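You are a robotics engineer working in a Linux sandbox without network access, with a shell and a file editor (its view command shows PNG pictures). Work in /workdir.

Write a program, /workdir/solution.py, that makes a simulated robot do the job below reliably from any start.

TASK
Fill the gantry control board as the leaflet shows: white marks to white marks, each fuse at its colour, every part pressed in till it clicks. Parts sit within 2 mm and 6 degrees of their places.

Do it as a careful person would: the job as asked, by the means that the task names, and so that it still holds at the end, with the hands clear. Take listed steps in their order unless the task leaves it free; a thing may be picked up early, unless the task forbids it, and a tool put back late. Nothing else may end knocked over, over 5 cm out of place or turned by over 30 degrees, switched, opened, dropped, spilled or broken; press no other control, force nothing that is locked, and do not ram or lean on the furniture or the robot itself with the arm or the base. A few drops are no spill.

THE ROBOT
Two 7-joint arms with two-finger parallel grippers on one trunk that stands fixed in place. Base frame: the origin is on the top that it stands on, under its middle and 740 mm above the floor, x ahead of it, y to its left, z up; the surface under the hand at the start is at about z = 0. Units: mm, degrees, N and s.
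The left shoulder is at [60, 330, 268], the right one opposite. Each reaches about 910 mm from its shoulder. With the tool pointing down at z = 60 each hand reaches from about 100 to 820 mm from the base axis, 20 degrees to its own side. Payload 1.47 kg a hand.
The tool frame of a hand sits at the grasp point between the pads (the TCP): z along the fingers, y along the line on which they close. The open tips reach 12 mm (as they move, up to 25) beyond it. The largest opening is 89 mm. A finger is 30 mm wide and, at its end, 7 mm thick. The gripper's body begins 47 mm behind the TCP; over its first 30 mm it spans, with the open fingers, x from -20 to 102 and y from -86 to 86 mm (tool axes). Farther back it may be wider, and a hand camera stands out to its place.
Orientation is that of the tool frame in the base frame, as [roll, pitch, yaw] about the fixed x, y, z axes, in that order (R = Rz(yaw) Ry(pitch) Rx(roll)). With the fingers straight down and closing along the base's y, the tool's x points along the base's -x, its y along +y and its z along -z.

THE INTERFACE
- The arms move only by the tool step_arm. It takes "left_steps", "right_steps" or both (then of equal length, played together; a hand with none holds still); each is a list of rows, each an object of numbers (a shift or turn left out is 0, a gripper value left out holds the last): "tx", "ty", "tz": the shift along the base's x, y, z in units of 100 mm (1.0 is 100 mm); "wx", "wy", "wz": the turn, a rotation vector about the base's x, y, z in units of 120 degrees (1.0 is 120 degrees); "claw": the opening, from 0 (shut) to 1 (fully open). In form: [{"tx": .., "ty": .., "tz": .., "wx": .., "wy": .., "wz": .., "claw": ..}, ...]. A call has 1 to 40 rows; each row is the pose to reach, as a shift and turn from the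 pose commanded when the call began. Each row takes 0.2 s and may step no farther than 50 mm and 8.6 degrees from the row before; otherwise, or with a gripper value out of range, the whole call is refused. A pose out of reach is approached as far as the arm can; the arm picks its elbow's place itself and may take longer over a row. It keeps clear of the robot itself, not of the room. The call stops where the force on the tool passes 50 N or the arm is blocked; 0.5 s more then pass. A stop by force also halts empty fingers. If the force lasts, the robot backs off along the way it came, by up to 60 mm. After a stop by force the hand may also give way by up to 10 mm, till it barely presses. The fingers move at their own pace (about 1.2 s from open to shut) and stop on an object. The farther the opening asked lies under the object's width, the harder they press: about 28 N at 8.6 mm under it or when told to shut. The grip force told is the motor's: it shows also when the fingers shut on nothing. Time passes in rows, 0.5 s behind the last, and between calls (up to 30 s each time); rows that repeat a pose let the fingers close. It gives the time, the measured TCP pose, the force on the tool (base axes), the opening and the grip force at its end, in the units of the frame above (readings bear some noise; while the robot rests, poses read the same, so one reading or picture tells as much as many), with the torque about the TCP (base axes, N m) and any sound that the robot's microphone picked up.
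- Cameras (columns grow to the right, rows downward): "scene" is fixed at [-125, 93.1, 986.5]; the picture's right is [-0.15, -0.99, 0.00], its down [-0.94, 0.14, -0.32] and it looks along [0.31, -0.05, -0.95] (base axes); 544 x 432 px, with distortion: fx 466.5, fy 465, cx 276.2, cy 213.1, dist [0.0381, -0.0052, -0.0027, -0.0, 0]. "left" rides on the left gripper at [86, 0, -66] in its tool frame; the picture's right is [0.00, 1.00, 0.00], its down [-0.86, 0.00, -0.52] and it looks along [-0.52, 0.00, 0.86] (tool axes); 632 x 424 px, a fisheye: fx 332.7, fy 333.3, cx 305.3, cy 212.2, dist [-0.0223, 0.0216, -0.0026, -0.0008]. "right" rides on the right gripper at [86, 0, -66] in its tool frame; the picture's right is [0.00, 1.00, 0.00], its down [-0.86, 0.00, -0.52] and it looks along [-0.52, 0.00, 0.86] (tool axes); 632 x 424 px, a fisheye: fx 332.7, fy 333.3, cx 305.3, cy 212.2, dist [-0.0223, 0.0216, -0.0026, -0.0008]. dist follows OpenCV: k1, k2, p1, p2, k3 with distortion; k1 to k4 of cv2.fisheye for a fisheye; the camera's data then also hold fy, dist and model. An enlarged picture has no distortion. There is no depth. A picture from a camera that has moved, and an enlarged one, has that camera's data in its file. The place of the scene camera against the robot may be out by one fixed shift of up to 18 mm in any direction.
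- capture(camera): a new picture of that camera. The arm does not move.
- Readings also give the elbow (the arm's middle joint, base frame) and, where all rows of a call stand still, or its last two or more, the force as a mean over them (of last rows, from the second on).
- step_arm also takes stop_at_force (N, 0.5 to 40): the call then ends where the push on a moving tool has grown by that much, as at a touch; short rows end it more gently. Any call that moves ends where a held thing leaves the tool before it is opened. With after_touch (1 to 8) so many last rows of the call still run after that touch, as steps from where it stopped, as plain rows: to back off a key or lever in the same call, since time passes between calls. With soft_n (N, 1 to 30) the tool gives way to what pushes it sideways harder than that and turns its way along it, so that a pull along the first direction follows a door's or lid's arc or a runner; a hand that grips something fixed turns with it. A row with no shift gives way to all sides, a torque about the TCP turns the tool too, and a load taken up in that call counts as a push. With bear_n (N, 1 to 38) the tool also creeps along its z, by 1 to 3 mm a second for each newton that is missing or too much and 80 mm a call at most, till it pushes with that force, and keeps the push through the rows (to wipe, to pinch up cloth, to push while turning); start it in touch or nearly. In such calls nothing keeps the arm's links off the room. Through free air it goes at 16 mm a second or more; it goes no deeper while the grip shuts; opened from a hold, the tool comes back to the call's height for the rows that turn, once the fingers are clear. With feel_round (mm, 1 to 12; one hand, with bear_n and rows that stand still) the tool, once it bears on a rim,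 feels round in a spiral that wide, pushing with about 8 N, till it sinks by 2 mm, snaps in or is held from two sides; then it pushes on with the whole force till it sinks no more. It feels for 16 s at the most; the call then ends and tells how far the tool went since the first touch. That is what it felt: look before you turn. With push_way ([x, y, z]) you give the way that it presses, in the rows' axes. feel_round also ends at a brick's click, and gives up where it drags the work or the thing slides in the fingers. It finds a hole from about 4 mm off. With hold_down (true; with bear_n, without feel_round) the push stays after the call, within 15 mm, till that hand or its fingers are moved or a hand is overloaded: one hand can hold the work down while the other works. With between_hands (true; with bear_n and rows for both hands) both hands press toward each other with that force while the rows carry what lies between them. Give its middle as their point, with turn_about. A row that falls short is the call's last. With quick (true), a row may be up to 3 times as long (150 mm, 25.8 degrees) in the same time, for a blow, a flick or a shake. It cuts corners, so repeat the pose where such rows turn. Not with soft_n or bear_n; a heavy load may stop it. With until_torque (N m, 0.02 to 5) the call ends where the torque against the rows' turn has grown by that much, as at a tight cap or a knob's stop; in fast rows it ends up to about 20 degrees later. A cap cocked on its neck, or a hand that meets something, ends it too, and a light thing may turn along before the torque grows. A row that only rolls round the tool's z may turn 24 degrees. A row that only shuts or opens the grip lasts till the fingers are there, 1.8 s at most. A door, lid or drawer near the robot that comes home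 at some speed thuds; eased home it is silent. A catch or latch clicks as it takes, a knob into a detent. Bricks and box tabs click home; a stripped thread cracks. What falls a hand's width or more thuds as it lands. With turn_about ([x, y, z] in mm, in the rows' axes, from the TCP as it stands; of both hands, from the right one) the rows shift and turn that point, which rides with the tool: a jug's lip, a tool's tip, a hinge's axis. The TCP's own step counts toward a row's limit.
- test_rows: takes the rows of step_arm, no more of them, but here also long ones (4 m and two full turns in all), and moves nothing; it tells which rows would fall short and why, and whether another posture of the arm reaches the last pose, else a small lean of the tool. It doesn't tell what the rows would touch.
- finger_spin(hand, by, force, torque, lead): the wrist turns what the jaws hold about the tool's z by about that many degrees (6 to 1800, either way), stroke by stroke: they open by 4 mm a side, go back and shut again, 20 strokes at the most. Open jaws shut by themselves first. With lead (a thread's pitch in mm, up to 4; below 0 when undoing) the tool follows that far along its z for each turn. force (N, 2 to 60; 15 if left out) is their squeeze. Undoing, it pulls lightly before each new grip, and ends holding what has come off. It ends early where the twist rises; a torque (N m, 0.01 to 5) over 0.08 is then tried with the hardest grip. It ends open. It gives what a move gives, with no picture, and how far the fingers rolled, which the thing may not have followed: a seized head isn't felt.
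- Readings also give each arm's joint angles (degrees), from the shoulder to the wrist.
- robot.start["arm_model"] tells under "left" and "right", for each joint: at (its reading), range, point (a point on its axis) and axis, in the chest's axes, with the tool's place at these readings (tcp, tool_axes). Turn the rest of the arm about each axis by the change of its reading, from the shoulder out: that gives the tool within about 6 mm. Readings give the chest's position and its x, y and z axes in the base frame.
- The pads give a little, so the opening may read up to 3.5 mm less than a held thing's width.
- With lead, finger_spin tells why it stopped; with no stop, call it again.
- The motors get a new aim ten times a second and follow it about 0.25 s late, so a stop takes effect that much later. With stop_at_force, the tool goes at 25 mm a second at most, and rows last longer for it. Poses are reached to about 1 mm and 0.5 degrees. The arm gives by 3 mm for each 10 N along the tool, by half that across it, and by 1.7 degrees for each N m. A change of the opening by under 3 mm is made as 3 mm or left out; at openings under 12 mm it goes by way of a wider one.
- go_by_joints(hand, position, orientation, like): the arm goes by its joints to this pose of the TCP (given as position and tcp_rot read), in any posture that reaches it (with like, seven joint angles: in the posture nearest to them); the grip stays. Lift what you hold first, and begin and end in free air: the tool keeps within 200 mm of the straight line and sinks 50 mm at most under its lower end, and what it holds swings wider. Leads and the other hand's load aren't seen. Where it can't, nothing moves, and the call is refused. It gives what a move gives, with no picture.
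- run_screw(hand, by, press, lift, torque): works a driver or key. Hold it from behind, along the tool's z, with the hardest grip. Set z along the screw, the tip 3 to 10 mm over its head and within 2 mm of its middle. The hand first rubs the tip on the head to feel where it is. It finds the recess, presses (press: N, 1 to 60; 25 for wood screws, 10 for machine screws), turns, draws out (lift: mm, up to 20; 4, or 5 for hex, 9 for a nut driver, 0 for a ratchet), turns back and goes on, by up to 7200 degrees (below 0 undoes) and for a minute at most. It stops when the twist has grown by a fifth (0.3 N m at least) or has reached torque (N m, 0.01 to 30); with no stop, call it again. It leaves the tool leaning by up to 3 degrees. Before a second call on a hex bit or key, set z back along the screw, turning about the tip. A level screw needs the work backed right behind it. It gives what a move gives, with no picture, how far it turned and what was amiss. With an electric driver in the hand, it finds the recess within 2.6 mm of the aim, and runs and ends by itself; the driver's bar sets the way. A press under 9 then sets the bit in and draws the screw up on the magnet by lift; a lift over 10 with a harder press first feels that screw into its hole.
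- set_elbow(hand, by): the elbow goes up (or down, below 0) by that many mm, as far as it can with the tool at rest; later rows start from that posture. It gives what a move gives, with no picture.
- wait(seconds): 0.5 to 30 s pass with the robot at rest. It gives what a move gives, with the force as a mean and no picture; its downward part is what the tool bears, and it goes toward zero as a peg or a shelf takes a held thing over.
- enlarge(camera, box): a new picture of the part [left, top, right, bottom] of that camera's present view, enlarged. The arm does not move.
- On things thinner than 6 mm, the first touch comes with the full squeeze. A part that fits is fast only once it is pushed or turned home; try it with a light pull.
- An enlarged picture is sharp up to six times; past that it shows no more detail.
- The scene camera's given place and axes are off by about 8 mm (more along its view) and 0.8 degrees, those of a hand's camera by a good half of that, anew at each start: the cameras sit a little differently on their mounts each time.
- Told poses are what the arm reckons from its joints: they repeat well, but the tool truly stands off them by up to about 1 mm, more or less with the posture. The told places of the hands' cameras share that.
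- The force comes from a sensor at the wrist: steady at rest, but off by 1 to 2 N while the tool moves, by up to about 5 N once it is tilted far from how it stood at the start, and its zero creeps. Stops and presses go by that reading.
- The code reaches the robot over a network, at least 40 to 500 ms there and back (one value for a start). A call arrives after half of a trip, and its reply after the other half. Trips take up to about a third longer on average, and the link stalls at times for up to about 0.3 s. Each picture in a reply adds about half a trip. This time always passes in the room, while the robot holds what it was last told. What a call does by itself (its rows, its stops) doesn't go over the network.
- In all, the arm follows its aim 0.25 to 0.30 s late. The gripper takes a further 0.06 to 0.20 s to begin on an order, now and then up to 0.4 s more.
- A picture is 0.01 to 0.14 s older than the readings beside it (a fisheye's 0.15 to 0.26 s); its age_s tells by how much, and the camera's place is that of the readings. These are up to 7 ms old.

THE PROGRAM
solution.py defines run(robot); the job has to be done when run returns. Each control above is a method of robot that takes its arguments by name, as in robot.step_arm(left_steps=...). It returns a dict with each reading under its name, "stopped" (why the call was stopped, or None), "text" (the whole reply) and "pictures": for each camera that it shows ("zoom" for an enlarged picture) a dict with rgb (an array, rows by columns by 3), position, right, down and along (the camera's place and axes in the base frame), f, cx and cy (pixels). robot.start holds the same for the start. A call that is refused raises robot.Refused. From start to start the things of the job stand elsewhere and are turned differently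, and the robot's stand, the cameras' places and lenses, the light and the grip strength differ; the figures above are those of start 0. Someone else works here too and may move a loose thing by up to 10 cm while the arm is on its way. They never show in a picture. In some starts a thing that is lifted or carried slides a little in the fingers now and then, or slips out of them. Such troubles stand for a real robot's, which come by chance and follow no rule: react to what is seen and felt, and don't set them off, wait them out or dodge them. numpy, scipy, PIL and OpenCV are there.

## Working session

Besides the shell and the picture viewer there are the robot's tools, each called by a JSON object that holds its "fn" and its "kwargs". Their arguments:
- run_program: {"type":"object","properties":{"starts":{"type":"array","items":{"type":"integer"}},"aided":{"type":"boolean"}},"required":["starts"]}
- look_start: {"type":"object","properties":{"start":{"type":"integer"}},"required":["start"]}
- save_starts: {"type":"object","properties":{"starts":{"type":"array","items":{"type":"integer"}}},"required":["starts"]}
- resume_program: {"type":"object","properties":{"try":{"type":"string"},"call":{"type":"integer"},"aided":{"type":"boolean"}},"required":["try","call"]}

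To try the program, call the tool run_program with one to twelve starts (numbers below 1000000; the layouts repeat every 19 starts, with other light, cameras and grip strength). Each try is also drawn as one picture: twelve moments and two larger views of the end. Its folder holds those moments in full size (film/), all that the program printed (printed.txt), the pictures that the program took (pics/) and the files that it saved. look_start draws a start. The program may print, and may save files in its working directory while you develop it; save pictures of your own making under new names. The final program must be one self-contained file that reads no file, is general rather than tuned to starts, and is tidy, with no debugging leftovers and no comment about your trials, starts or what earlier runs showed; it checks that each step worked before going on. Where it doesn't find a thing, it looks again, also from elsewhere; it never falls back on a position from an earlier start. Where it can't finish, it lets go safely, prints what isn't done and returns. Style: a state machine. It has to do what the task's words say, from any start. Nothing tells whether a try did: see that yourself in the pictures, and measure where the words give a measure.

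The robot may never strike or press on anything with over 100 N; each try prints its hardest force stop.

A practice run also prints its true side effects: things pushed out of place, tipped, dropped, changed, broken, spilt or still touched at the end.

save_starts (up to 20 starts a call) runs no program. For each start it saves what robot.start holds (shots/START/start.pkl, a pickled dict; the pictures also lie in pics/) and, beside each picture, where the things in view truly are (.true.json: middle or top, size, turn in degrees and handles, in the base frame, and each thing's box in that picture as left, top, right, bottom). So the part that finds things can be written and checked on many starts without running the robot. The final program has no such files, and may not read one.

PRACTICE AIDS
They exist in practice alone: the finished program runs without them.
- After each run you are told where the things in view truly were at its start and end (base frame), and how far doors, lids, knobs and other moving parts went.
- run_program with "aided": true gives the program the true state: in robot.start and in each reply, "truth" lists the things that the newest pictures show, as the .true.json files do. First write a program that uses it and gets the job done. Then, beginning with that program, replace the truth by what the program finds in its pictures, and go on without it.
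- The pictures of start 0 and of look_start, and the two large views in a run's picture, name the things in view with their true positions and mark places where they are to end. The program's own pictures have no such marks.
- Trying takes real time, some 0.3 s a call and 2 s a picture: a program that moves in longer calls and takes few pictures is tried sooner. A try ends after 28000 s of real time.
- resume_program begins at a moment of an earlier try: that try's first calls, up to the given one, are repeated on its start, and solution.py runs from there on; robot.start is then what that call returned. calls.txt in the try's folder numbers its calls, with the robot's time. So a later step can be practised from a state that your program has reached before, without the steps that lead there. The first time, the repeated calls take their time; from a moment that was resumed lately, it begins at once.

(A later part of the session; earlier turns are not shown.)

```bash
cd /workdir; cat src/i_scout.py src/j_grasp.py
```

```text
# ------------------------------------------------------------ looking round

class Scout:
    """Takes the cameras round the table and keeps the bench up to date."""

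    TILES = [(hand, np.array([x, y, 0.0])) for hand, ys in (('left', (425, 210)), ('right', (-5, -220)))
             for y, way in zip(ys, (1, -1)) for x in (130, 340, 530)[::way]]

    def __init__(self, mover):
        self.mover, self.rig, self.bench = mover, mover.rig, mover.bench
        self.mistaken, self.tours = [], 0

    def look(self, hand, point, radius, but=None):
        """A view that knows what stands in its way."""
        view = self.rig.look(hand, point, radius)
        if self.bench.leaflet is not None:
            view.blockers.append((CARD, self.bench.leaflet @ CARD_IN_LEAFLET))
        view.blockers += [(part.kind.shape, part.pose) for socket, part in self.bench.seated.items() if socket is not but]
        return view

    def overlook(self, hand, point, radius):
        """A wide view from high up, with the fingers opened out of its way."""
        if self.rig.opening(hand) < FULL_OPENING - 5:
            self.rig.grip(hand, FULL_OPENING)
        return self.look(hand, point, radius)

    def tour(self):
        """Views of the whole table: from straight above at first, from a new side each later time."""
        slants, bearings = ((0, 15, 30), range(0, 360, 60)) if not self.tours else (
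            (22, 10), [110 * self.tours + a for a in (-40, 0, 40)])
        self.tours += 1
        views = []
        for hand, spot in self.TILES:
            if works(self.mover.face, hand, spot, 430, slants, bearings, range(0, 360, 90)):
                views.append((hand, self.overlook(hand, spot, 165)))
        return views

    def calibrate_cameras(self):
        """Find how each camera sits on its hand, by looking at the board from all sides."""
        middle, views = apply(self.bench.board, BOARD.middle), []
        for hand in HANDS[::-1]:
            body, stations = self.mover.body(hand), []
            for bearing in range(0, 360, 72):
                pose = axes(level(bearing), -Z, np.r_[min(middle[0], 235), middle[1], 175] + 20 * level(bearing))
                posture = self.mover.posture(hand, pose, body)
                if posture and posture[1] < 3 and least_gap(posed(pose, body), self.bench.obstacles()) > Mover.AIR:
                    stations.append((pose, posture[0]))
            way = np.sign(self.rig.joints(hand)[6]) or 1
            for pose, joints in sorted(stations, key=lambda station: -way * station[1][6]):
                if works(self.mover.go, hand, pose, joints):
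                    views.append((hand, self.look(hand, middle, 135)))
        self.bench.board, self.rig.correction = calibrate(views, self.bench.board)

    def survey(self):
        """Find the board, the leaflet, the holder and the loose parts."""
        tour, errors = self.tour(), dict(self.rig.correction)
        views = [view for _, view in tour]
        if self.bench.leaflet is None:
            self.bench.board = find_flat(views, COARSE_BOARD)
            if self.bench.board is None:
                raise Trouble('the board is not in sight')
            self.bench.board[2, 3] = 0.0
            self.calibrate_cameras()
            for hand, view in tour:
                view.camera = view.camera @ inverse(errors[hand]) @ self.rig.correction[hand]
            self.bench.leaflet = find_leaflet(views)
            if self.bench.leaflet is None:
                raise Trouble('the leaflet is not in sight')
            for view in views:
                view.blockers.append((CARD, self.bench.leaflet @ CARD_IN_LEAFLET))
        if self.bench.holder is None:
            self.bench.holder = find_holder(views)
        self.take_stock(views)

    def chance(self, part):
        """How far a sighting is to be believed: less on the crowded board, beyond
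        the own bench, and where nothing was found before."""
        misleading = self.bench.off_board(part.middle) == 0 or not -370 < part.middle[1] - self.bench.board[1, 3] < 320
        wrong = sum(part.kind is other.kind and norm((part.middle - other.middle)[:2]) < 12 for other in self.mistaken)
        return 0.6 ** (misleading + wrong)

    def take_stock(self, views, near=None):
        """Add the parts that these views show to what is known. Weak sightings, those beyond the
        number still missing and mere spots in the colour of a missing part are kept as doubtful."""
        missing = [socket.kind for socket in SOCKETS if socket not in self.bench.seated]
        seen = [part for view in views for part in find_parts(view, [kind for kind in KINDS if kind in missing], self.bench)]
        known, self.bench.loose, self.bench.doubtful = self.bench.loose, [], []
        for part in seen + known:
            part.worth *= self.chance(part) if part in seen else 0.5 if self.should_show(views, part) else 1.0
        for part in distinct(part for part in seen + known if not self.bench.clashes(part)):
            if part.kind in missing and (part.worth > LEAST_WORTH or part in known):
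                missing.remove(part.kind)
                self.bench.loose.append(part)
            elif part in seen:
                self.bench.doubtful.append(part)
        for kind in KINDS:
            self.bench.doubtful += self.guesses(views, kind, near) if kind in missing else []

    def guesses(self, views, kind, near):
        """Where a part might lie that has the look of none at rest; the nearer to a point, the likelier."""
        guesses = []
        others = [*self.bench.seated.values(), *self.bench.loose, *(part for part in self.bench.doubtful if part.kind is kind)]
        for spot, strength in (found for view in views for found in spots_of(view, kind, others)):
            guess = Part(kind, about_middle(kind.shape, np.eye(4), np.r_[spot[:2], self.bench.floor(spot) + 0.4 * kind.shape.span]))
            nearness = 1.0 if near is None else np.exp(-norm((spot - near)[:2]) / 100)
            guesses.append(replace(guess, worth=LEAST_WORTH * min(2 * strength, 1.0) * nearness * self.chance(guess) ** 2))
        return [guess for guess in distinct(guesses)[:3] if guess.worth > 0.01]

    @staticmethod
    def should_show(views, part):
        return any(view.shows(part.hull, 25).all() for view in views)

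    @staticmethod
    def nearer_hand(point):
        return 'left' if point[1] > 20 else 'right'

    def search_near(self, point):
        """Look over the table round a point."""
        hand = self.nearer_hand(point)
        self.mover.face(hand, point, 380)
        self.take_stock([self.overlook(hand, point, 150)], point)

    def inspect(self, part):
        """Measure a part from two sides. Gives None where it is not there."""
        hand, middle = self.nearer_hand(part.middle), part.middle
        self.mover.face(hand, middle, 215, (20, 10, 35))
        views = [self.look(hand, middle, 42)]
        first = heading(views[0].eye - middle)
        if works(self.mover.face, hand, middle, 215, (30, 42), [first + a for a in (180, 135, -135, 90, -90)]):
            views.append(self.look(hand, middle, 42))
        return measure(views, part.kind, middle, self.bench)

    def confirmed(self, part, careful):
        """A sighting made sure of and entered as a loose part. Where nothing
        is there, the table round it is searched instead and None is given."""
        plain = not careful and part.worth > 0.45 and part.kind.rests[0] is Z and lean(part.pose[:3, 2]) < 10
        seen, trusted = part if plain else self.inspect(part), part in self.bench.loose
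        (self.bench.loose if trusted else self.bench.doubtful).remove(part)
        if seen and not self.bench.clashes(seen):
            self.bench.loose.append(self.bench.grounded(seen))
            return self.bench.loose[-1]
        self.mistaken.append(part)
        if trusted:
            self.search_near(part.middle)
        return None


# ------------------------------------------------------------------ grasps

STANDOFF = 26.0
LEAST_CONTACT, LEAST_SEATING_CONTACT = 11.0, 30.0
MOST_SEATING_LEAN = 27.0
# The room round a part as a grasp is tried: how much wider than the part the fingers
# open, how far they stay from other things, and what that costs.
ROOMS = ((13.0, 3.0, 0.0), (9.0, 2.0, 0.7), (6.0, 0.8, 2.0))


@dataclass(eq=False)
class Grasp:
    """A hold with the tool's pose and the held face's points, both in the part's frame."""
    hold: Hold
    tool: np.ndarray
    face: np.ndarray
    cost: float
    opening: float = 0.0

    def contact(self):
        """The area on which a pad bears."""
        x, _, z = apply(inverse(self.tool), self.face).T
        beyond = np.maximum(np.c_[np.abs(x) - PAD_HALF_WIDTH, z - tip_reach(self.hold.width)] + 3, 0)
        return self.hold.area * (np.linalg.norm(beyond, axis=1) < 3).mean()

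    def squared(self, kind):
        """The grasp with the pads flat on the held faces and those midway between them."""
        on_sleeve = kind.round and not self.hold.spare
        across = unit(self.tool[:3, 1] * ((1, 1, 0) if on_sleeve else np.eye(3)[self.hold.axis]))
        position = self.tool[:3, 3] + across * (across @ (self.hold.middle - self.tool[:3, 3]))
        along = unit(np.cross(self.tool[:3, 0], across))
        face = apply(turn(Z, heading(across) - 90), self.hold.points) if on_sleeve else self.face
        return replace(self, tool=axes(np.cross(across, along), along, position), face=face)

    def boxes(self, opening=None):
        """The room that the hand takes as it opens and shuts, in the tool's frame."""
        opening = opening or self.opening
        return np.vstack([finger_boxes(self.hold.width, opening), palm_boxes(opening)])


def approaches(kind, way, tilts, slides):
    """Grasps with the fingers pointing about this way (in the part's frame) and their
    tips just level with the held faces; the plainest first."""
    grasps = []
    for hold in kind.holds:
        rolls = (0,) if not kind.round else range(0, 180, 15) if abs(way[2]) > 0.9 else (heading(way),)
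        for roll, side, tilt in itertools.product(rolls, (1, -1), tilts):
            across, face = side * turn(Z, roll)[:3, hold.axis], apply(turn(Z, roll), hold.points)
            along = apply(turn(across, tilt), unit(way - (way @ across) * across))
            if along @ way > 0.55:
                tool = axes(np.cross(across, along), along, hold.middle)
                side_reach, _, top = apply(inverse(tool), face).min(0) / 0.92
                cost = (np.degrees(np.arccos(min(along @ way, 1))) / 22) ** 2 + 1.5 * hold.spare
                grasps += [Grasp(hold, tool @ shift(slide, 0, top - tip_reach(hold.width)), face, cost + abs(slide) / 15)
                           for slide in slides if abs(slide) + side_reach < PAD_HALF_WIDTH - 2]
    return sorted(grasps, key=lambda grasp: grasp.cost)


def sunk(kind, grasp, opening, obstacles, clearance):
    """An approach taken as deep as the obstacles (in the part's frame) let it go, or None."""
    hand, fingers = grasp.boxes(opening), finger_boxes(grasp.hold.width + 1, opening)

    def free(depth):
        tool = grasp.tool @ shift(z=depth)
        return (least_gap(posed(tool, hand), obstacles, 5) > clearance
                and (kind.round or box_gaps(posed(tool, fingers), kind.shape.boxes).min() > 0.4))

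    extent = np.ptp(apply(inverse(grasp.tool), grasp.face)[:, 2]) / 0.92
    depth = wanted = deepest = min(kind.grip_depth, extent + (4 if kind.round else 2))
    if not free(wanted):
        depth = 2.0
        if not free(depth):
            return None
        for _ in range(5):
            middle = (depth + deepest) / 2
            depth, deepest = (middle, deepest) if free(middle) else (depth, middle)
    grasp = Grasp(grasp.hold, grasp.tool @ shift(z=depth), grasp.face, grasp.cost, opening)
    if grasp.contact() < LEAST_CONTACT:
        return None
    grasp.cost += 30 / grasp.contact() + 4 * (1 - depth / wanted) ** 2
    return grasp


def widened(boxes, margin):
    """The boxes, grown sideways but not upward."""
    boxes = boxes.copy()
    boxes[:, 3:6] += margin * np.sqrt(np.maximum(1 - boxes[:, 12:15] ** 2, 0))
    return boxes


@dataclass(eq=False)
class Move:
    """A hand's pose with the joint angles for it, and the cost of the way that it belongs to."""
    cost: float
    hand: str
    pose: np.ndarray
    joints: np.ndarray
    grasp: Grasp = None


@dataclass
class Push:
    """The tool's first pose, its shift from there and the fingers' opening."""
    cost: float
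    pose: np.ndarray
    way: np.ndarray
    opening: float


def cheapest(moves):
    return min((move for move in moves if move), key=lambda move: move.cost, default=None)


class Planner:
    """Chooses how a part gets from where it lies into its socket."""

    PASSING, SETTING_DOWN = 2.5, 9.0

    def __init__(self, mover):
        self.mover, self.rig, self.bench = mover, mover.rig, mover.bench
        self.barred = []

    def bar(self, move, within=5.0):
        """Keep off a move that turned out not to work, and off those within some mm of it."""
        self.barred.append((move, within))

    def move(self, hand, pose, grasp=None):
        """The move to a pose while the other arm is parked, or None."""
        if any(hand == move.hand and (np.array(gap(pose, move.pose)) < (within, 9)).all() for move, within in self.barred):
            return None
        posture = self.mover.posture(hand, pose, hand_boxes(grasp.opening if grasp else 0))
        stretch = max(0, norm((pose[:3, 3] - self.rig.arms[hand].foot)[:2]) - 420) / 400
        return posture and Move(posture[1] + stretch, hand, pose, posture[0], grasp)

    def seating(self, hand, grasp, socket, obstacles):
        """The move that seats a part which is held like this, or None."""
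        tilt, moves = lean(-grasp.tool[:3, 2]), []
        if tilt > MOST_SEATING_LEAN or grasp.hold.spare or grasp.contact() < LEAST_SEATING_CONTACT:
            return None
        for half_turn in socket.kind.turns:
            pose = self.bench.board @ socket.seat @ turn(Z, half_turn) @ grasp.tool
            if least_gap(posed(pose, grasp.boxes(grasp.hold.width + 7)), obstacles, 5) > 0.3:
                moves.append(self.move(hand, pose, grasp))
        move = cheapest(moves)
        if move:
            stripe_hidden = socket.kind.round * (np.degrees(np.arccos(np.clip(-grasp.tool[1, 0], -1, 1))) / 35) ** 2
            off_centre = max(0, norm(apply(grasp.tool, tip_reach(grasp.hold.width) * Z)[:2]) - 7)
            move.cost += (tilt / 15) ** 2 + (45 / grasp.contact()) ** 2 + (off_centre / 8) ** 2 + stripe_hidden
        return move

    def takings(self, giver, given, socket, obstacles):
        """The grasps with which the other hand could take a part over and seat it; the best first."""
        kind, grasps = socket.kind, []
        giving = np.vstack([posed(given.tool @ shift(z=-back), given.boxes(given.hold.width + 9)) for back in (0, STANDOFF)])
        for grasp in approaches(kind, -Z, (0, -12, 12), (0, -6, 6)):
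            if grasps and grasp.cost > min(found.cost for found in grasps) + 0.5:
                break
            grasp = not grasp.hold.spare and sunk(kind, grasp, grasp.hold.width + 11, giving, 2.5)
            if grasp and least_gap(posed(grasp.tool @ shift(z=-STANDOFF), grasp.boxes()), giving, 9) > 6:
                seating = self.seating(OTHER[giver], grasp, socket, obstacles)
                if seating:
                    grasp.cost += seating.cost
                    grasps.append(grasp)
        return sorted(grasps, key=lambda grasp: grasp.cost)

    def onward_cost(self, hand, grasp, socket, obstacles):
        """What it takes to get a part that is held like this into its socket; with no socket, out of the way."""
        if not socket:
            return self.SETTING_DOWN
        seating = self.seating(hand, grasp, socket, obstacles)
        if seating:
            return min(seating.cost, self.SETTING_DOWN)
        takings = lean(-grasp.tool[:3, 2]) > 40 and self.takings(hand, grasp, socket, obstacles)
        return min(self.PASSING + takings[0].cost, self.SETTING_DOWN) if takings else self.SETTING_DOWN

    def picking(self, part, socket):
        """The best move to take a loose part, or None."""
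        obstacles, best = self.bench.obstacles(part), None
        near = obstacles[point_gaps(part.middle[None], obstacles)[0] < 200]
        around = [posed(inverse(part.pose), widened(near, margin)) for _, margin, _ in ROOMS]
        least_onward = self.SETTING_DOWN if not socket else self.PASSING + 0.5 if lean(part.pose[:3, 2]) > 75 else 0.0
        for approach in approaches(part.kind, -part.pose[2, :3], (0, -12, 12, -24, 24, -36, 36, -48, 48),
                                   (0, -6, 6, -12, 12, -17.5, 17.5, -22, 22)):
            if best and approach.cost + least_onward > best.cost - 0.5:
                break
            grasps = []
            for (wider, _, cost), boxes in zip(ROOMS, around):
                if not grasps or grasps[-1].cost > approach.cost + cost + 1.5:
                    grasp = sunk(part.kind, approach, approach.hold.width + wider, boxes, 0.4)
                    if grasp:
                        grasp.cost += cost
                        grasps.append(grasp)
            grasp = cheapest(grasps)
            for hand in HANDS if grasp else ():
                move = self.move(hand, part.pose @ grasp.tool, grasp)
                if move and not (best and move.cost + grasp.cost + least_onward > best.cost):
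                    move.cost += grasp.cost + self.onward_cost(hand, grasp, socket, obstacles)
                    best = cheapest([best, move])
        return best

    def pushes(self, part, way, obstacles):
        """The ways to push a part in one direction, with the shut fingers or with the lower one of
        a tilted hand. The more room the part has at the end, the less a push costs."""
        bottom, top = part.hull[:, 2].min(), part.hull[:, 2].max()
        shifts, backs = np.arange(0.0, 100.0, 3.0)[:, None] * way, np.arange(45.0, 0.0, -0.75)[:, None] * -way
        ends = np.r_[part.middle[:2], bottom + 2] + shifts
        room = point_gaps(ends, obstacles).min(1)
        costs = (np.maximum(part.kind.shape.span + 14 - room, 0) + shifts @ way / 20
                 + [3 * (self.bench.floor(end) < bottom - 3) for end in ends])
        slides = np.cumprod(room > min(room[0], *(np.ptp(part.hull @ level(a)) / 2 for a in range(0, 180, 10))) - 1)
        for tilt, roll, aside, tips in itertools.product((0, -18, 18), (90, 0), (0, -4, 4), {bottom + 2, max(bottom + 2, top - 4)}):
            opening, pose = FULL_OPENING * (tilt != 0), axes(level(heading(way) + roll), -Z) @ turn(X, tilt)
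            tip = apply(pose, (0, np.sign(tilt) * (opening + FINGER_THICKNESS) / 2, tip_reach(opening)))
            pose = placed(pose, np.r_[part.middle[:2], tips + abs(tilt) / 18] + aside * np.cross(Z, way) - tip)
            fingers = posed(pose, finger_boxes(opening, opening))
            back = backs[np.cumprod(gaps_along(fingers, backs, part.boxes) > 1.2).sum() - 1]
            free = np.cumprod(gaps_along(fingers, back + shifts[slides > 0], obstacles) > 0.4).sum()
            if free > 2:
                best = 2 + costs[2:free].argmin()
                cost = costs[best] + abs(tilt) / 12 + (roll == 0) + abs(aside) / 4 + (tips - bottom) / 10
                yield Push(cost, moved(pose, back), shifts[best] + 1.2 * way, opening)

    def nudging(self, part):
        """The best push for a part that is hemmed in, and the move to where it begins; or None."""
        obstacles = self.bench.obstacles(part)
        above = block(about(280, part.middle[0]), about(280, part.middle[1]), (part.hull[:, 2].min() + 1.5, 200))
        near = obstacles[box_gaps(obstacles, above[None])[:, 0] < 0]
        pushes = [push for bearing in range(0, 360, 15) for push in self.pushes(part, level(bearing), near)]
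        for push in sorted(pushes, key=lambda push: push.cost)[:60]:
            steps, palm = np.linspace(0 * push.way, push.way, 5), palm_boxes(push.opening)
            move = cheapest(self.move(hand, pose) for hand in HANDS for pose in (push.pose, push.pose @ turn(Z, 180))
                            if gaps_along(posed(pose, palm), steps, obstacles).min() > 2)
            if move:
                return push, move
        return None

    def meeting(self, giver, given, taken):
        """The giver's and the taker's moves for passing a part from one grasp to the other, or None."""
        taker, obstacles, options = OTHER[giver], self.bench.obstacles(), []
        inward, to_giver = {hand: -SIDE[hand] * Y for hand in HANDS}, inverse(taken.tool) @ given.tool
        for tilt, swivel, roll in itertools.product(range(0, 91, 15), (0, -25, 25), range(0, 360, 15)):
            taking = turn(Z, swivel) @ turn(np.cross(inward[taker], Z), tilt) @ axes(level(roll), -Z)
            ways = {taker: taking[:3, 2], giver: (taking @ to_giver)[:3, 2]}
            if ways[giver][2] < 0.2 and (tilt or not swivel):
                options.append((sum(norm(ways[hand] - unit(inward[hand] - Z + 0.2 * X)) ** 2 for hand in HANDS), taking))
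        places = [np.array([x, y, z]) for x, z in ((290, 105), (290, 150), (260, 210)) for y in (0, -60, -120)]
        risks = [place[2] / 100 + abs(place[1]) / 150 + max(0, 1.5 - self.bench.off_board(place) / 40) for place in places]
        best = None
        for count, (cost, taking) in enumerate(sorted(options, key=lambda option: option[0])):
            for risk, place in sorted(zip(risks, places), key=lambda option: option[0]):
                if best and (2 * cost + risk > best[0] - 0.5 or count > 40):
                    break
                poses = {taker: placed(taking, place), giver: placed(taking, place) @ to_giver}
                bodies = {taker: taken.boxes(), giver: given.boxes(given.hold.width + 9)}
                if all(least_gap(posed(poses[hand], bodies[hand]), obstacles) > Mover.AIR + 3 for hand in HANDS):
                    moves = [self.move(giver, poses[giver], given), self.move(taker, poses[taker], taken)]
                    if all(moves) and self.mover.room_between(
                            giver, moves[0].joints, bodies[giver], moves[1].joints, bodies[taker]) > Mover.AIR:
                        total = 2 * cost + risk + sum(move.cost for move in moves)
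                        best = min(best or (np.inf,), (total, *moves), key=lambda option: option[0])
        return best and best[1:]

    def setting_down(self, hand, kind, grasp):
        """The move that lays a held part on a free spot of the table, or None."""
        obstacles, rests, moves = self.bench.obstacles(), [], []
        ups = [unit(-grasp.tool[:3, 2] * (1, 1, 0) + 1e-6 * X)] if kind.round else [X, -X, Y, -Y, Z, -Z]
        for up in ups + [-grasp.tool[:3, 2]]:
            tilt, bottom = lean(-(tipped(up) @ grasp.tool)[:3, 2]), (kind.shape.hull @ up).min()
            hand_low = box_gaps(posed(shift(z=300) @ tipped(up) @ grasp.tool, grasp.boxes()), TABLE).min() - 300
            steady = kind.round or any(abs(up @ rest) > 0.99 for rest in kind.rests)
            rests.append(((tilt / 25) ** 2 + max(0, bottom - hand_low) + 3 * (not steady), shift(z=-min(bottom, hand_low)) @ tipped(up)))
        rest = min(rests, key=lambda option: option[0])[1]
        spots = np.array([(x, y, 40.0) for x in range(170, 460, 20) for y in range(-240, 420, 20)])
        room = point_gaps(spots * (1, 1, 0), obstacles[1:]).min(1)
        from_foot = np.min([np.linalg.norm(spots - arm.foot, axis=1) for arm in self.rig.arms.values()], axis=0)
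        cost = ((np.maximum(0, 70 - room) / 15) ** 2 + (np.maximum(0, 260 - from_foot) / 50) ** 2
                + np.linalg.norm(spots[:, :2] - (310, 60 * SIDE[hand] + 30), axis=1) / 120)
        for i in np.argsort(cost)[:30:3]:
            for yaw in range(-180, 180, 30):
                pose = shift(*spots[i, :2]) @ turn(Z, yaw) @ rest @ grasp.tool
                move = least_gap(posed(pose, grasp.boxes()), obstacles[1:]) > 8 and self.move(hand, pose, grasp)
                if move:
                    move.cost += cost[i] + abs(yaw) / 120
                    moves.append(move)
            if len(moves) > 12:
                break
        return cheapest(moves)

    def pressing(self, socket):
        """The move that sets the shut fingertips on a seated part, or None."""
        top = apply(self.bench.board @ socket.seat, (*socket.kind.holds[0].middle[:2], socket.kind.shape.high[2]))
        poses = [axes(level(yaw), -Z, top + tip_reach(0) * Z) for yaw in range(0, 360, 90)]
        obstacles = self.bench.obstacles(self.bench.seated[socket])
        return cheapest(self.move(hand, pose) for hand in HANDS for pose in poses
                        if least_gap(posed(pose, hand_boxes(0)), obstacles) > 2)
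```

```bash
cd /workdir; cat src/k_hands.py
```

```text
# ---------------------------------------------------------- handling parts

class Hands:
    """Takes, passes, lays down and seats one part at a time."""

    # For each try at a socket: how far toward the camera it begins, as the part's place is least sure
    # that way; the push; and how widely the part feels round for its hole.
    TRIES = ((0, 28, 3), (1.2, 28, 3), (-1.2, 34, 3), (0, 34, 5))

    def __init__(self, mover, scout, planner):
        self.mover, self.scout, self.planner = mover, scout, planner
        self.rig, self.bench = mover.rig, mover.bench
        self.hand, self.kind, self.grasp = HANDS[0], None, None

    def note_hold(self, hand, kind=None, grasp=None):
        self.hand, self.kind, self.grasp = hand, kind, grasp
        for each in HANDS:
            self.mover.held[each] = Part(kind, inverse(grasp.tool)) if grasp and each == hand else None

    def held(self):
        """The held part as it now stands in the base frame."""
        return Part(self.kind, self.rig.tool(self.hand) @ inverse(self.grasp.tool))

    def grips(self, hand, hold):
        return max(hold.width - 4.0, 1.0) < self.rig.opening(hand) < hold.width + 1.5

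    def check_hold(self):
        if not self.grips(self.hand, self.grasp.hold):
            raise Trouble(f'the {self.kind.name} has slipped in the {self.hand} hand')

    def short_of(self, move, way):
        """The hand, the pose and the joint angles of a move that is shifted some way."""
        pose = moved(move.pose, way)
        joints = self.rig.arms[move.hand].solve(pose, move.joints)
        if joints is None:
            raise Trouble(f'the {move.hand} arm has no posture for that pose')
        return move.hand, pose, joints

    def adjust(self, hand, pose):
        """Make a short, exact move."""
        self.mover.swing(hand, pose, self.rig.joints(hand))

    def rise(self, hand, height):
        """Lift a hand: straight up if it can, else backward, else by the shoulder alone."""
        for up in (height, height / 2):
            for pose in (moved(self.rig.aim[hand], up * Z), self.rig.aim[hand] @ shift(z=-up)):
                if self.rig.reaches(hand, pose):
                    return self.rig.glide(hand, pose, 10.0)
        arm, now = self.rig.arms[hand], self.rig.joints(hand)
        joints = now - (0, height / 12, 0, 0, 0, 0, 0)
        return self.rig.swing(hand, arm.pose(joints) @ inverse(arm.pose(now)) @ self.rig.tool(hand), joints)

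    def close_in(self, hand, pose, beyond=0.0):
        """Slide the open fingers round a part. A touch near the end of the way is the floor under it."""
        if not self.rig.reaches(hand, pose):
            raise Trouble(f'the {hand} hand would meet the robot')
        if self.rig.feel(hand, pose @ shift(z=beyond)):
            short = apply(inverse(self.rig.tool(hand)), pose[:3, 3])[2]
            self.adjust(hand, self.rig.tool(hand) @ shift(z=-0.7 if short < 2.5 else -STANDOFF + short))
            if short >= 2.5:
                raise Trouble(f'the {hand} fingers met something {short:.0f} mm early')
        else:
            self.rig.check_arrival(hand, pose @ shift(z=beyond), None)

    def shut_on(self, hand, part, grasp):
        """Grip a part, and give the grasp as it came about."""
        self.rig.grip(hand, 0)
        if not self.grips(hand, grasp.hold):
            width = self.rig.opening(hand)
            self.rig.grip(hand, grasp.opening)
            raise Trouble(f'the {hand} fingers shut to {width:.0f} mm and not on the {part.kind.name}')
        astray = apply(inverse(part.pose @ grasp.tool), self.rig.tool(hand)[:3, 3])
        return replace(grasp, tool=grasp.tool @ shift(astray[0], 0, astray[2]))

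    def hover(self, move):
        """Bring the open fingers over a loose part."""
        self.rig.grip(move.hand, move.grasp.opening)
        self.mover.go(*self.short_of(move, -STANDOFF * move.pose[:3, 2]))

    def sight_loose(self, hand, part):
        """The part as it shows under the hovering fingers, or None where it is gone."""
        view = self.scout.look(hand, part.middle, part.kind.shape.span + 14)
        turns = [turn(Z, quarter + a) for quarter in (0, 90, 180, 270) for a in range(-12, 13, 4)]
        seen = followed(view, self.bench.grounded(part), resting(part), turns, 7)
        return seen if (seen.worth > 0.25 and seen.support > 0.52) or (seen.worth > 0.12 and seen.support > 0.7) else None

    def pick(self, part, move):
        hand, pose = move.hand, part.pose @ move.grasp.tool
        self.adjust(hand, pose @ shift(z=-STANDOFF))
        tips = box_gaps(posed(pose, move.grasp.boxes()), TABLE).min() - self.bench.floor(part.middle)
        self.close_in(hand, pose, 2.0 if -2 < tips < 1.5 else 0.0)
        self.note_hold(hand, part.kind, self.shut_on(hand, part, move.grasp))
        self.bench.loose.remove(part)
        self.rise(hand, 65)
        self.check_hold()

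    def nudge(self, part, push, move):
        """Push a loose part some way with the fingertips."""
        hand = move.hand
        self.rig.grip(hand, push.opening)
        self.mover.go(*self.short_of(move, -40 * move.pose[:3, 2]))
        self.close_in(hand, move.pose)
        self.rig.creep(hand, push.way, 6.0)
        self.adjust(hand, moved(self.rig.tool(hand), -1.5 * unit(push.way)))
        part.pose = moved(part.pose, (self.rig.tool(hand) - move.pose)[:3, 3] * (1, 1, 0))
        self.rig.glide(hand, self.rig.aim[hand] @ shift(z=-40), 10.0)

    def measure_held(self, view, play, least_support):
        """Measure how the part sits in the fingers. Tells whether it shows there as it should."""
        self.check_hold()
        self.grasp = self.grasp.squared(self.kind)
        tool = self.rig.tool(self.hand)
        seen = in_fingers(view, self.held(), tool, play)
        if seen.support > least_support:
            self.note_hold(self.hand, self.kind, replace(self.grasp, tool=inverse(seen.pose) @ tool))
        return seen.support > least_support

    def sight_held(self):
        return self.measure_held(self.scout.look(self.hand, self.held().middle, self.kind.shape.span + 8), 0.6, 0.45)

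    def pass_over(self, giving, taking):
        """Pass the held part to the other hand."""
        giver, taker, grasp = giving.hand, taking.hand, taking.grasp
        self.mover.go(giver, giving.pose, giving.joints)
        self.check_hold()
        self.rig.grip(taker, grasp.opening)
        _, far, joints = self.short_of(taking, -(STANDOFF + 35) * taking.pose[:3, 2])
        self.mover.travel(taker, far, joints)
        try:
            taken = self.take_over(taking)
        except Trouble:
            self.rig.glide(taker, far, 10.0)
            raise
        self.rig.grip(giver, self.grasp.hold.width + 9)
        self.note_hold(taker, self.kind, taken)
        self.rig.glide(giver, self.rig.aim[giver] @ shift(z=-STANDOFF - 35), 10.0)
        self.check_hold()

    def take_over(self, taking):
        """Shut the free hand on the part that the other holds out to it."""
        taker, grasp, expected = taking.hand, taking.grasp, taking.pose @ inverse(taking.grasp.tool)
        self.adjust(taker, taking.pose @ shift(z=-STANDOFF))
        part = self.held()
        view = self.scout.look(taker, part.middle, part.kind.shape.span + 10)
        view.blockers.append((finger_shape(self.rig.opening(self.hand)), self.rig.tool(self.hand)))
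        part = followed(view, part, loose_in_roll(part, spring(1.0, 2.0)), [np.eye(4)], 5)
        if part.support < 0.4 or norm(part.middle - apply(expected, self.kind.shape.middle)) > (5 if part.support > 0.8 else 3):
            raise Trouble(f'the {self.kind.name} has slid in the {self.hand} hand')
        if part.kind.round:
            roll = heading(apply(inverse(placed(part.pose, (0, 0, 0))), expected[:3, 0]))
            grasp = replace(grasp, tool=turn(Z, roll) @ grasp.tool)
        self.adjust(taker, part.pose @ grasp.tool @ shift(z=-STANDOFF))
        self.close_in(taker, part.pose @ grasp.tool)
        return self.shut_on(taker, part, grasp)

    def lay_down(self, move):
        """Lay the held part on the table, and give it as it then lies."""
        hand = self.hand
        self.mover.go(*self.short_of(move, 35 * Z))
        self.rig.feel(hand, moved(move.pose, -3 * Z))
        if self.rig.tool(hand)[2, 3] > move.pose[2, 3] + 12:
            self.rise(hand, 30)
            raise Trouble('the spot on the table is not free')
        self.bench.loose.append(self.held())
        self.let_go(10)
        return self.bench.loose[-1]

    def let_go(self, wider):
        """Open the fingers this much wider than the part, and lift them off it."""
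        hand = self.hand
        self.rig.grip(hand, self.grasp.hold.width + wider)
        self.note_hold(hand)
        self.rise(hand, 35)

    def lower_and_let_go(self):
        """Set the held part down on whatever is under it."""
        tool = self.rig.tool(self.hand)
        self.rig.feel(self.hand, moved(tool, -tool[2, 3] * Z))
        self.let_go(10)

    def sight_board(self, view, part):
        """The board's pose as a close view shows it behind a part, or None."""
        view.blockers.append((part.kind.shape, part.pose))
        fit = fit_edges([view], BOARD, self.bench.board, spring((1.5, 1.5, 0.4), (0.1, 0.1, 0.2)), (2, 1, 0.5))
        view.blockers.pop()
        return fit.pose if fit.support > 0.3 else None

    def sight_socket(self, socket, move, play=0.3, least_support=0.5):
        """The tool's pose that seats the held part, from one picture of it and the socket."""
        view = self.scout.look(self.hand, (self.held().middle + apply(self.bench.board, socket.seat[:3, 3])) / 2, 46)
        if not self.measure_held(view, play, least_support):
            raise Trouble(f'the {self.kind.name} does not show in the {self.hand} hand as it should')
        board = self.sight_board(view, self.held())
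        if board is None:
            raise Trouble('the board does not show well')
        goal = min((board @ socket.seat @ turn(Z, a) @ self.grasp.tool for a in self.kind.turns),
                   key=lambda goal: gap(goal, move.pose)[1])
        if (np.array(gap(goal, move.pose)) > (6, 10)).any():
            self.rise(self.hand, 20)
            raise Trouble(f'the {self.kind.name} has shifted in the {self.hand} hand')
        return goal

    def insert(self, socket, move):
        """Put the held part into a socket and press it. Tells whether it clicked."""
        hand, pins, play = self.hand, -self.kind.shape.low[2], 0.3
        self.mover.go(*self.short_of(move, (pins + 10) * Z))
        goal = self.sight_socket(socket, move)
        for toward, force, search in self.TRIES:
            self.adjust(hand, moved(goal, (pins + 4) * Z))
            goal, play = self.sight_socket(socket, move, play), 1.5
            self.adjust(hand, moved(goal, (pins + 2.5) * Z + toward * unit(goal[:3, 0] * (1, 1, 0))))
            if self.rig.bear(hand, force, 3, feel_round=search):
                return True
            if (self.rig.tool(hand) - goal)[2, 3] < pins / 2:
                goal = self.sight_socket(socket, replace(move, pose=goal), play, 0.2)
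                if (self.rig.tool(hand) - goal)[2, 3] < pins / 2:
                    return False
            self.adjust(hand, moved(self.rig.tool(hand), 8 * Z))
        self.rise(hand, 20)
        raise Trouble(f'the {self.kind.name} does not enter {socket.name}')

    def height_seen(self, socket):
        """How far the part in a socket stands above its seat, as the hand's camera sees it; or None."""
        part = self.bench.seated[socket]
        view = self.scout.look(self.hand, part.middle, 46, socket)
        board = self.sight_board(view, part)
        if board is None:
            return None
        seat, stiffness = board @ socket.seat, spring((0.15, 0.15, 2), (1.5, 1.5, 0.5))
        seen = max((judged([view], part.kind, fit_edges([view], part.kind.shape, seat @ shift(z=z), stiffness, (1.6, 0.9, 0.5)))
                    for z in np.arange(0, 1 - part.kind.shape.low[2], 2.0)), key=lambda found: found.worth)
        return apply(inverse(seat), seen.middle)[2] - part.kind.shape.middle[2] if seen.worth > 0.25 else None

    def heights(self, socket):
        """The same from where the hand stands and then from two other sides, wherever the part shows."""
        middle = self.bench.seated[socket].middle
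        for bearings in ((), (180, 135, 225), (90, 270, 0)):
            if bearings:
                self.hand = self.scout.nearer_hand(middle)
                in_sight = works(self.mover.face, self.hand, middle, 215, (30, 40), bearings)
            else:
                ahead = apply(inverse(self.rig.camera(self.hand)), middle)
                in_sight = norm(ahead) < 260 and lean(ahead) < 28
            height = self.height_seen(socket) if in_sight else None
            if height is not None:
                yield height

    def press_home(self, move):
        """Press a part down with the shut fingertips; the move is theirs with the part seated.
        Tells whether it clicked."""
        hand = move.hand
        self.rig.grip(hand, 0)
        self.mover.go(*self.short_of(move, 25 * Z))
        self.rig.feel(hand, move.pose)
        clicked = self.rig.bear(hand, 30, 14, soft_n=4)
        self.rig.step(hand, self.rig.rows(hand, moved(self.rig.aim[hand], 45 * Z), 10.0))
        self.rig.grip(hand, 40)
        self.hand = hand
        return clicked
```

```bash
cd /workdir; cat src/l_job.py
```

```text
# --------------------------------------------------------------- the job

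@dataclass
class Effort:
    """What has been spent on the present step."""
    states: int = 0
    troubles: int = 0
    mishaps: int = 0
    misses: int = 0
    tours: int = 0
    nudges: int = 0
    presses: int = 0


class Job:
    """The state machine: each state is a method that gives the next state."""

    MOST = Effort(states=120, troubles=14, mishaps=3, misses=4, tours=3, nudges=7, presses=2)
    MOST_REVIEWS_WITHOUT_GAIN = 3
    # How high a seated part may seem to stand, without and with a click.
    HOME = (2.0, 3.0)

    def __init__(self, robot):
        self.rig, self.bench = Rig(robot), Bench()
        self.mover = Mover(self.rig, self.bench)
        self.scout, self.planner = Scout(self.mover), Planner(self.mover)
        self.hands = Hands(self.mover, self.scout, self.planner)
        self.socket = self.part = self.move = self.taking = self.last_seen = None
        self.agenda, self.done, self.done_at_reviews = list(SOCKETS), [], []
        self.spent, self.clicked = Effort(), False

    def run(self):
        state = self.begin
        while state:
            self.spent.states += 1
            if self.spent.states == self.MOST.states:
                state = self.give_up
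            elif self.spent.states == self.MOST.states + 10:
                state = self.finish
            try:
                state = state()
            except (Trouble, ArithmeticError, LookupError, ValueError, cv2.error) as trouble:
                print(f'{self.socket.name if self.socket else "Survey"}: {trouble}.')
                self.spent.troubles += 1
                state = self.give_up if self.spent.troubles == self.MOST.troubles else self.recover

    def begin(self):
        for hand in HANDS:
            works(self.rig.glide, hand, moved(self.rig.tool(hand), max(0, 320 - self.rig.tool(hand)[2, 3]) * Z))
        return self.survey

    def survey(self):
        if self.spent.tours == self.MOST.tours:
            return self.give_up
        self.spent.tours, self.spent.misses = self.spent.tours + 1, 0
        self.scout.survey()
        return self.locate if self.socket else self.choose

    def choose(self):
        """Turn to the leaflet's next step."""
        self.socket = self.part = self.move = None
        self.spent, self.clicked = Effort(), False
        self.planner.barred.clear()
        if (self.rig.pops or not self.agenda) and self.done_at_reviews.count(len(self.done)) < self.MOST_REVIEWS_WITHOUT_GAIN:
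            return self.review
        if not self.agenda:
            return self.finish
        self.socket = self.agenda.pop(0)
        return self.verify if self.socket in self.bench.seated else self.locate

    def review(self):
        """Look over the seated parts again, at the end or when one was heard to come out.
        Those that may have come loose are taken up anew, and so are the steps that failed."""
        pops, self.rig.pops = self.rig.pops, []
        self.done_at_reviews.append(len(self.done))
        self.done = [socket for socket in self.done
                     if all(norm((self.bench.seated[socket].middle - pop)[:2]) > 70 for pop in pops)
                     and any(height < self.HOME[True] for height in self.hands.heights(socket))]
        self.agenda = [socket for socket in SOCKETS if socket not in self.done]
        return self.choose if self.agenda else self.finish

    def locate(self):
        """Choose the loose part to take next, and measure it closely unless it plainly stands upright.
        What lies close to the socket goes first, as it could not be got at later."""
        kind, self.move = self.socket.kind, None
        parts = (self.spent.mishaps < self.MOST.mishaps and self.bench.crowding(self.socket)
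                 or [part for part in self.bench.loose if part.kind is kind]
                 or [part for part in self.bench.doubtful if part.kind is kind])
        if not parts or self.spent.misses >= self.MOST.misses:
            return self.survey
        self.part = max(parts, key=lambda part: (part.kind is not kind, part.worth))
        self.part = self.scout.confirmed(self.part, self.spent.mishaps > 0)
        self.spent.misses = 0 if self.part else self.spent.misses + 1
        return self.approach if self.part else self.locate

    def search(self):
        self.spent.mishaps += 1
        self.scout.search_near(self.last_seen)
        return self.locate

    def approach(self):
        self.move = self.planner.picking(self.part, self.socket if self.part.kind is self.socket.kind else None)
        if not self.move:
            return self.make_room
        if works(self.hands.hover, self.move):
            return self.aim
        self.planner.bar(self.move, 25.0)
        return self.approach

    def make_room(self):
        """The fingers cannot get round the part, so a loose neighbour is moved first if one can be."""
        distances = {other: norm(other.middle - self.part.middle) for other in self.bench.loose if other is not self.part}
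        for other in sorted(distances, key=distances.get):
            if distances[other] < 70 and self.planner.picking(other, None):
                self.planner.barred.clear()
                self.part = self.scout.confirmed(other, True)
                return self.approach if self.part else self.locate
        return self.nudge

    def nudge(self):
        """Push the part toward a place with more room."""
        if self.spent.nudges == self.MOST.nudges:
            return self.give_up
        self.spent.nudges += 1
        push, self.move = self.planner.nudging(self.part) or (None, None)
        self.planner.barred.clear()
        if not push:
            raise Trouble(f'the fingers have no room round the {self.part.kind.name}')
        self.hands.nudge(self.part, push, self.move)
        self.part, self.move = self.scout.confirmed(self.part, True), None
        return self.approach if self.part else self.locate

    def aim(self):
        """Measure the part once more from the fingers' place over it."""
        part = self.part
        seen = self.hands.sight_loose(self.move.hand, part)
        if not seen or self.spent.misses == self.MOST.misses:
            self.planner.bar(self.move)
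            part.worth, self.last_seen = 0.1, part.middle
            return self.search
        distance, angle = gap(part.pose, seen.pose)
        part.pose = seen.pose
        if distance < 2.5 and angle < 12:
            return self.pick
        self.spent.misses += 1
        return self.approach

    def pick(self):
        self.hands.pick(self.part, self.move)
        return self.route

    def route(self):
        """See how the part sits in the fingers, and choose its way from there."""
        hands, obstacles, self.move = self.hands, self.bench.obstacles(), None
        shows = hands.sight_held()
        self.spent.mishaps += not shows
        if not shows or hands.kind is not self.socket.kind:
            return self.lay_down
        self.move = self.planner.seating(hands.hand, hands.grasp, self.socket, obstacles)
        if self.move:
            return self.insert
        for taken in self.planner.takings(hands.hand, hands.grasp, self.socket, obstacles)[:2]:
            self.move, self.taking = self.planner.meeting(hands.hand, hands.grasp, taken) or (None, None)
            if self.move:
                return self.pass_over
        return self.lay_down

    def pass_over(self):
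        self.hands.pass_over(self.move, self.taking)
        return self.route

    def lay_down(self):
        hands = self.hands
        self.move = self.planner.setting_down(hands.hand, hands.kind, hands.grasp)
        if not self.move:
            raise Trouble('there is no free spot on the table')
        self.part = hands.lay_down(self.move)
        return self.locate if self.spent.states < self.MOST.states else self.give_up

    def insert(self):
        self.clicked = self.hands.insert(self.socket, self.move)
        return self.release

    def release(self):
        """Leave the part in its socket."""
        self.bench.seated[self.socket] = Part(self.socket.kind, self.bench.board @ self.socket.seat)
        self.part = self.move = None
        self.spent.presses = 0
        self.hands.let_go(7)
        return self.verify

    def verify(self):
        """A part is home when it has clicked, or been pressed once more, and shows at
        the height of its seat. One that will not go home is taken for a loose one."""
        height = next(self.hands.heights(self.socket), None)
        if height is not None and height < self.HOME[self.clicked] and (self.clicked or self.spent.presses):
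            self.done.append(self.socket)
            return self.choose
        if height is not None and self.spent.presses < self.MOST.presses:
            return self.press
        self.last_seen, self.clicked = self.bench.seated.pop(self.socket).middle, False
        return self.search

    def press(self):
        self.spent.presses += 1
        self.move = self.planner.pressing(self.socket)
        if self.move:
            self.clicked |= self.hands.press_home(self.move)
        return self.verify

    def recover(self):
        """Go on from what the hands now hold."""
        hands, move, self.move = self.hands, self.move, None
        if not self.socket:
            return self.begin
        if hands.grasp and self.rig.grip(hands.hand, 0) < 1.0:
            self.last_seen = hands.held().middle
            if norm(hands.held().pose[:3, 3] - apply(self.bench.board, self.socket.seat[:3, 3])) < 20:
                return self.release
            hands.let_go(20)
            return self.search
        for hand in HANDS:
            if self.rig.tool(hand)[2, 3] < 70:
                works(hands.rise, hand, 40)
        self.spent.mishaps += 1
        if move:
            self.planner.bar(move)
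        if hands.grasp:
            return self.route if self.spent.mishaps % self.MOST.mishaps and hands.grips(hands.hand, hands.grasp.hold) else self.lay_down
        if self.part:
            self.part.worth = 0.0
        return self.verify if self.socket in self.bench.seated else self.locate

    def give_up(self):
        self.spent.states = max(self.spent.states, self.MOST.states)
        if self.hands.grasp:
            return self.lay_down
        return self.choose if self.socket else self.finish

    def finish(self):
        """Leave the hands empty and clear of the work, and tell what is not done."""
        steps = [self.hands.lower_and_let_go] if self.hands.grasp else []
        for step in steps + [partial(self.mover.park, hand) for hand in HANDS]:
            try:
                step()
            except Trouble as trouble:
                print(f'Finish: {trouble}.')
        missing = [socket.name for socket in SOCKETS if socket not in self.done]
        print('Not done: ' + ', '.join(missing) if missing else 'All parts are seated.')


def run(robot):
    Job(robot).run()
```

```bash
cd /workdir/dev; ls; cat t_stock.py t_held.py t_drop.py; cat go.sh build.sh
```

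```text
__pycache__
at.py
ba0.py
build.sh
dset.py
e1.py
e2.py
e3.py
e4.py
ed.py
fb.py
fitdims.py
fp.py
go.sh
h.py
kin0.py
lib.py
mk_true.py
mont.py
sh_d.py
show.py
spy.py
sum.sh
t_bench.py
t_black.py
t_cal.py
t_cal2.py
t_cal3.py
t_drop.py
t_flat.py
t_follow.py
t_held.py
t_ik.py
t_kin.py
t_lean.py
t_m.py
t_miss.py
t_mos.py
t_mos2.py
t_mos3.py
t_mos4.py
t_mos5.py
t_moves.py
t_nudge.py
t_park.py
t_parts.py
t_parts2.py
t_plan.py
t_r8.py
t_roll.py
t_scan.py
t_self.py
t_self2.py
t_state.py
t_stock.py
t_stripe.py
t_stripe2.py
t_stripe3.py
t_why.py
t_x.py
t_y.py
tab.py
tr.sh
x.sh
x_drag.py
x_drop.py
x_prof.py
x_ref.py
x_round.py
x_scan.py
x_self.py
x_survey.py
"""replays take_stock on the first tour of logged runs"""
from show import *
RUNS=['010_start12','010_start13']+[f'013_start{s}' for s in (2,6,8,11,15,18)]+['019_start4','024_start0','027_start1']+[os.path.basename(r) for r in sorted(glob.glob('/workdir/runs/0*')) if int(os.path.basename(r)[:3])>=28]
class Stub: pass
def setup(run):
    if not os.path.exists(f'/workdir/runs/{run}/bench.pkl'):
        from t_kin import true_bench
        L=load(run); bd,lf,ho,_=true_bench(int(run.split('start')[1])); corr={h:np.eye(4) for h in HANDS}
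        V=[(l['hand'],View(l['picture'],told_camera(l['picture']),[(finger_shape(88.7),tool_of(l))])) for l in L if abs(tool_of(l)[2,3]-175)<2]
        try: bd,corr=calibrate(V,bd)
        except Exception as e: print('no calibration',run,e)
        pickle.dump(dict(board=bd,leaflet=lf,holder=ho,corr=corr),open(f'/workdir/runs/{run}/bench.pkl','wb'))
    b=pickle.load(open(f'/workdir/runs/{run}/bench.pkl','rb')); L=load(run)
    if not L or (isinstance(L[0]['tag'][0],str) and L[0]['tag'][0]!='survey'): return
    m=Stub(); m.rig=None; m.bench=Bench(board=b['board'],leaflet=b['leaflet'],holder=b['holder']); views=[]
    for l in L[:12]:
        if tool_of(l)[2,3]<230: continue
        v=View(l['picture'],told_camera(l['picture'])@b['corr'][l['hand']],[(finger_shape(88.7),tool_of(l)),(CARD,b['leaflet']@CARD_IN_LEAFLET)]); views.append(v)
    return Scout(m),views
def one(run):
    r=setup(run)
    if not r: return
    sc,views=r; t=time.time(); sc.take_stock(views); s=int(run.split('start')[1]); T=true_parts(s); b=sc.bench
    near=lambda p,k,c:p.kind is k and norm((p.middle-c)[:2])<18
    print(f'== {run} views {len(views)} cpu {time.time()-t:.0f} least', ' '.join(f'{p.kind.name[:6]} {p.worth:.2f}' for p in sorted(b.loose,key=lambda p:p.worth)[:3]))
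    for k,t in T:
        if not any(near(p,k,t['centre']) for p in b.loose):
            D=sorted([p for p in b.doubtful if p.kind is k],key=lambda p:-p.worth)
            print('   missing',k.name,t['centre'],t['tilt'],'doubtful:',[(near(p,k,t['centre']),round(float(p.worth),2),p.middle[:2].round().tolist()) for p in D[:4]])
    for p in b.loose:
        if not any(near(p,k,t['centre']) for k,t in T): print('   false',p.kind.name,p.middle,round(p.worth,2))
    print('   doubtful',[(p.kind.name[:6],round(float(p.worth),2)) for p in sorted(b.doubtful,key=lambda p:-p.worth)[:4]]); sys.stdout.flush()
if __name__=='__main__':
    for run in eval('RUNS'+(sys.argv[1] if len(sys.argv)>1 else '')): one(run)
"""replay the held views: 'still' against 'turned' hypotheses"""
from show import *
for run in sys.argv[1:]:
    L=load(run); grip=None; last=None
    for i,l in enumerate(L):
        if not l.get('fits') or l['tag'][0] not in('route','insert'):
            if l['tag'][0] in('approach','aim','pass_over','verify'): grip=None
            continue
        n,p0,p1,w=l['fits'][-1]; tool=tool_of(l); v=view_of(l)
        if grip is None: grip=inverse(tool)@p0
        part=Part(kind_of(n),tool@grip); t=time.time(); a=in_fingers(v,part,tool,.8 if l['tag'][0]=='route' else .3); t=time.time()-t
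        d=np.r_[(a.middle-part.middle)@tool[:3,:3],untwist(inverse(tool)@a.pose@inverse(part.pose)@tool)[4]]
        if np.abs(d).max()>1 or a.support<.7: print(f'{run[:3]} {i:3} {l["tag"][0]:6} {n[:9]:9} w{a.worth:.2f} s{a.support:.2f} {d.round(1)} {t:.1f}s')
        grip=inverse(tool)@a.pose
"""t_drop.py 'indices' 'expr' : measure on the drop dataset"""
import os; os.environ['OMP_NUM_THREADS']=os.environ['OPENBLAS_NUM_THREADS']='1'
from dset import *
cv2.setNumThreads(1)
def error(d,p):
    t=d['truth']; e=norm(p.middle-t['centre']); tilt=abs(lean(p.pose[:3,2])-t['tilt']); x=-p.pose[:3,1]
    yaw=0 if abs(x[2])>0.9 else min(abs(wrap(heading(x)-t['yaw']+a)) for a in p.kind.turns)
    return e,tilt,yaw
def right(d,p): 
    e,tilt,yaw=error(d,p); return e<3 and tilt<9 and (yaw<12 or p.kind.round and yaw<40)
def one(a):
    i,expr=a; d=D[i]; b,kind,W,V=setup(d); guess=d['guess']; t0=time.process_time()
    p=eval(expr,globals(),locals()); dt=time.process_time()-t0
    return i,p and (p.pose,p.worth,p.support),dt
D=pickle.load(open('/tmp/drops.pkl','rb'))
if __name__=='__main__':
    import multiprocessing as mp
    I=list(eval(sys.argv[1])); R=mp.Pool(2).map(one,[(i,sys.argv[2]) for i in I],1); n=[0,0,0]
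    for i,r,dt in R:
        d=D[i]; kind=next(k for k in KINDS if k.name==d['kind']); p=r and Part(kind,*r); ok=bool(p) and right(d,p); n[0 if ok else 1 if p else 2]+=1
        if not ok or len(sys.argv)>3: print(i,d['kind'],'tilt',d['truth']['tilt'],'z',d['truth']['centre'][2],'OK' if ok else 'WRONG' if p else 'none',p and (np.round(error(d,p),1),round(p.worth,2),round(p.support,2)))
    print('right/wrong/none',n,'time',np.mean([r[2] for r in R])); pickle.dump(R,open('/tmp/R.pkl','wb'))
#!/bin/sh
# go.sh "args of traced": builds solution.py with the tracing wrapper
cd /workdir; (cat dev/spy.py; echo "def run(robot): traced(robot, $1)") > /tmp/x.py; dev/build.sh /tmp/x.py
#!/bin/sh
# build.sh [extra.py]: concatenates the sources (and an optional experiment) into solution.py
cd /workdir && cat src/*.py $1 > solution.py && python -m py_compile solution.py && wc -l solution.py
```

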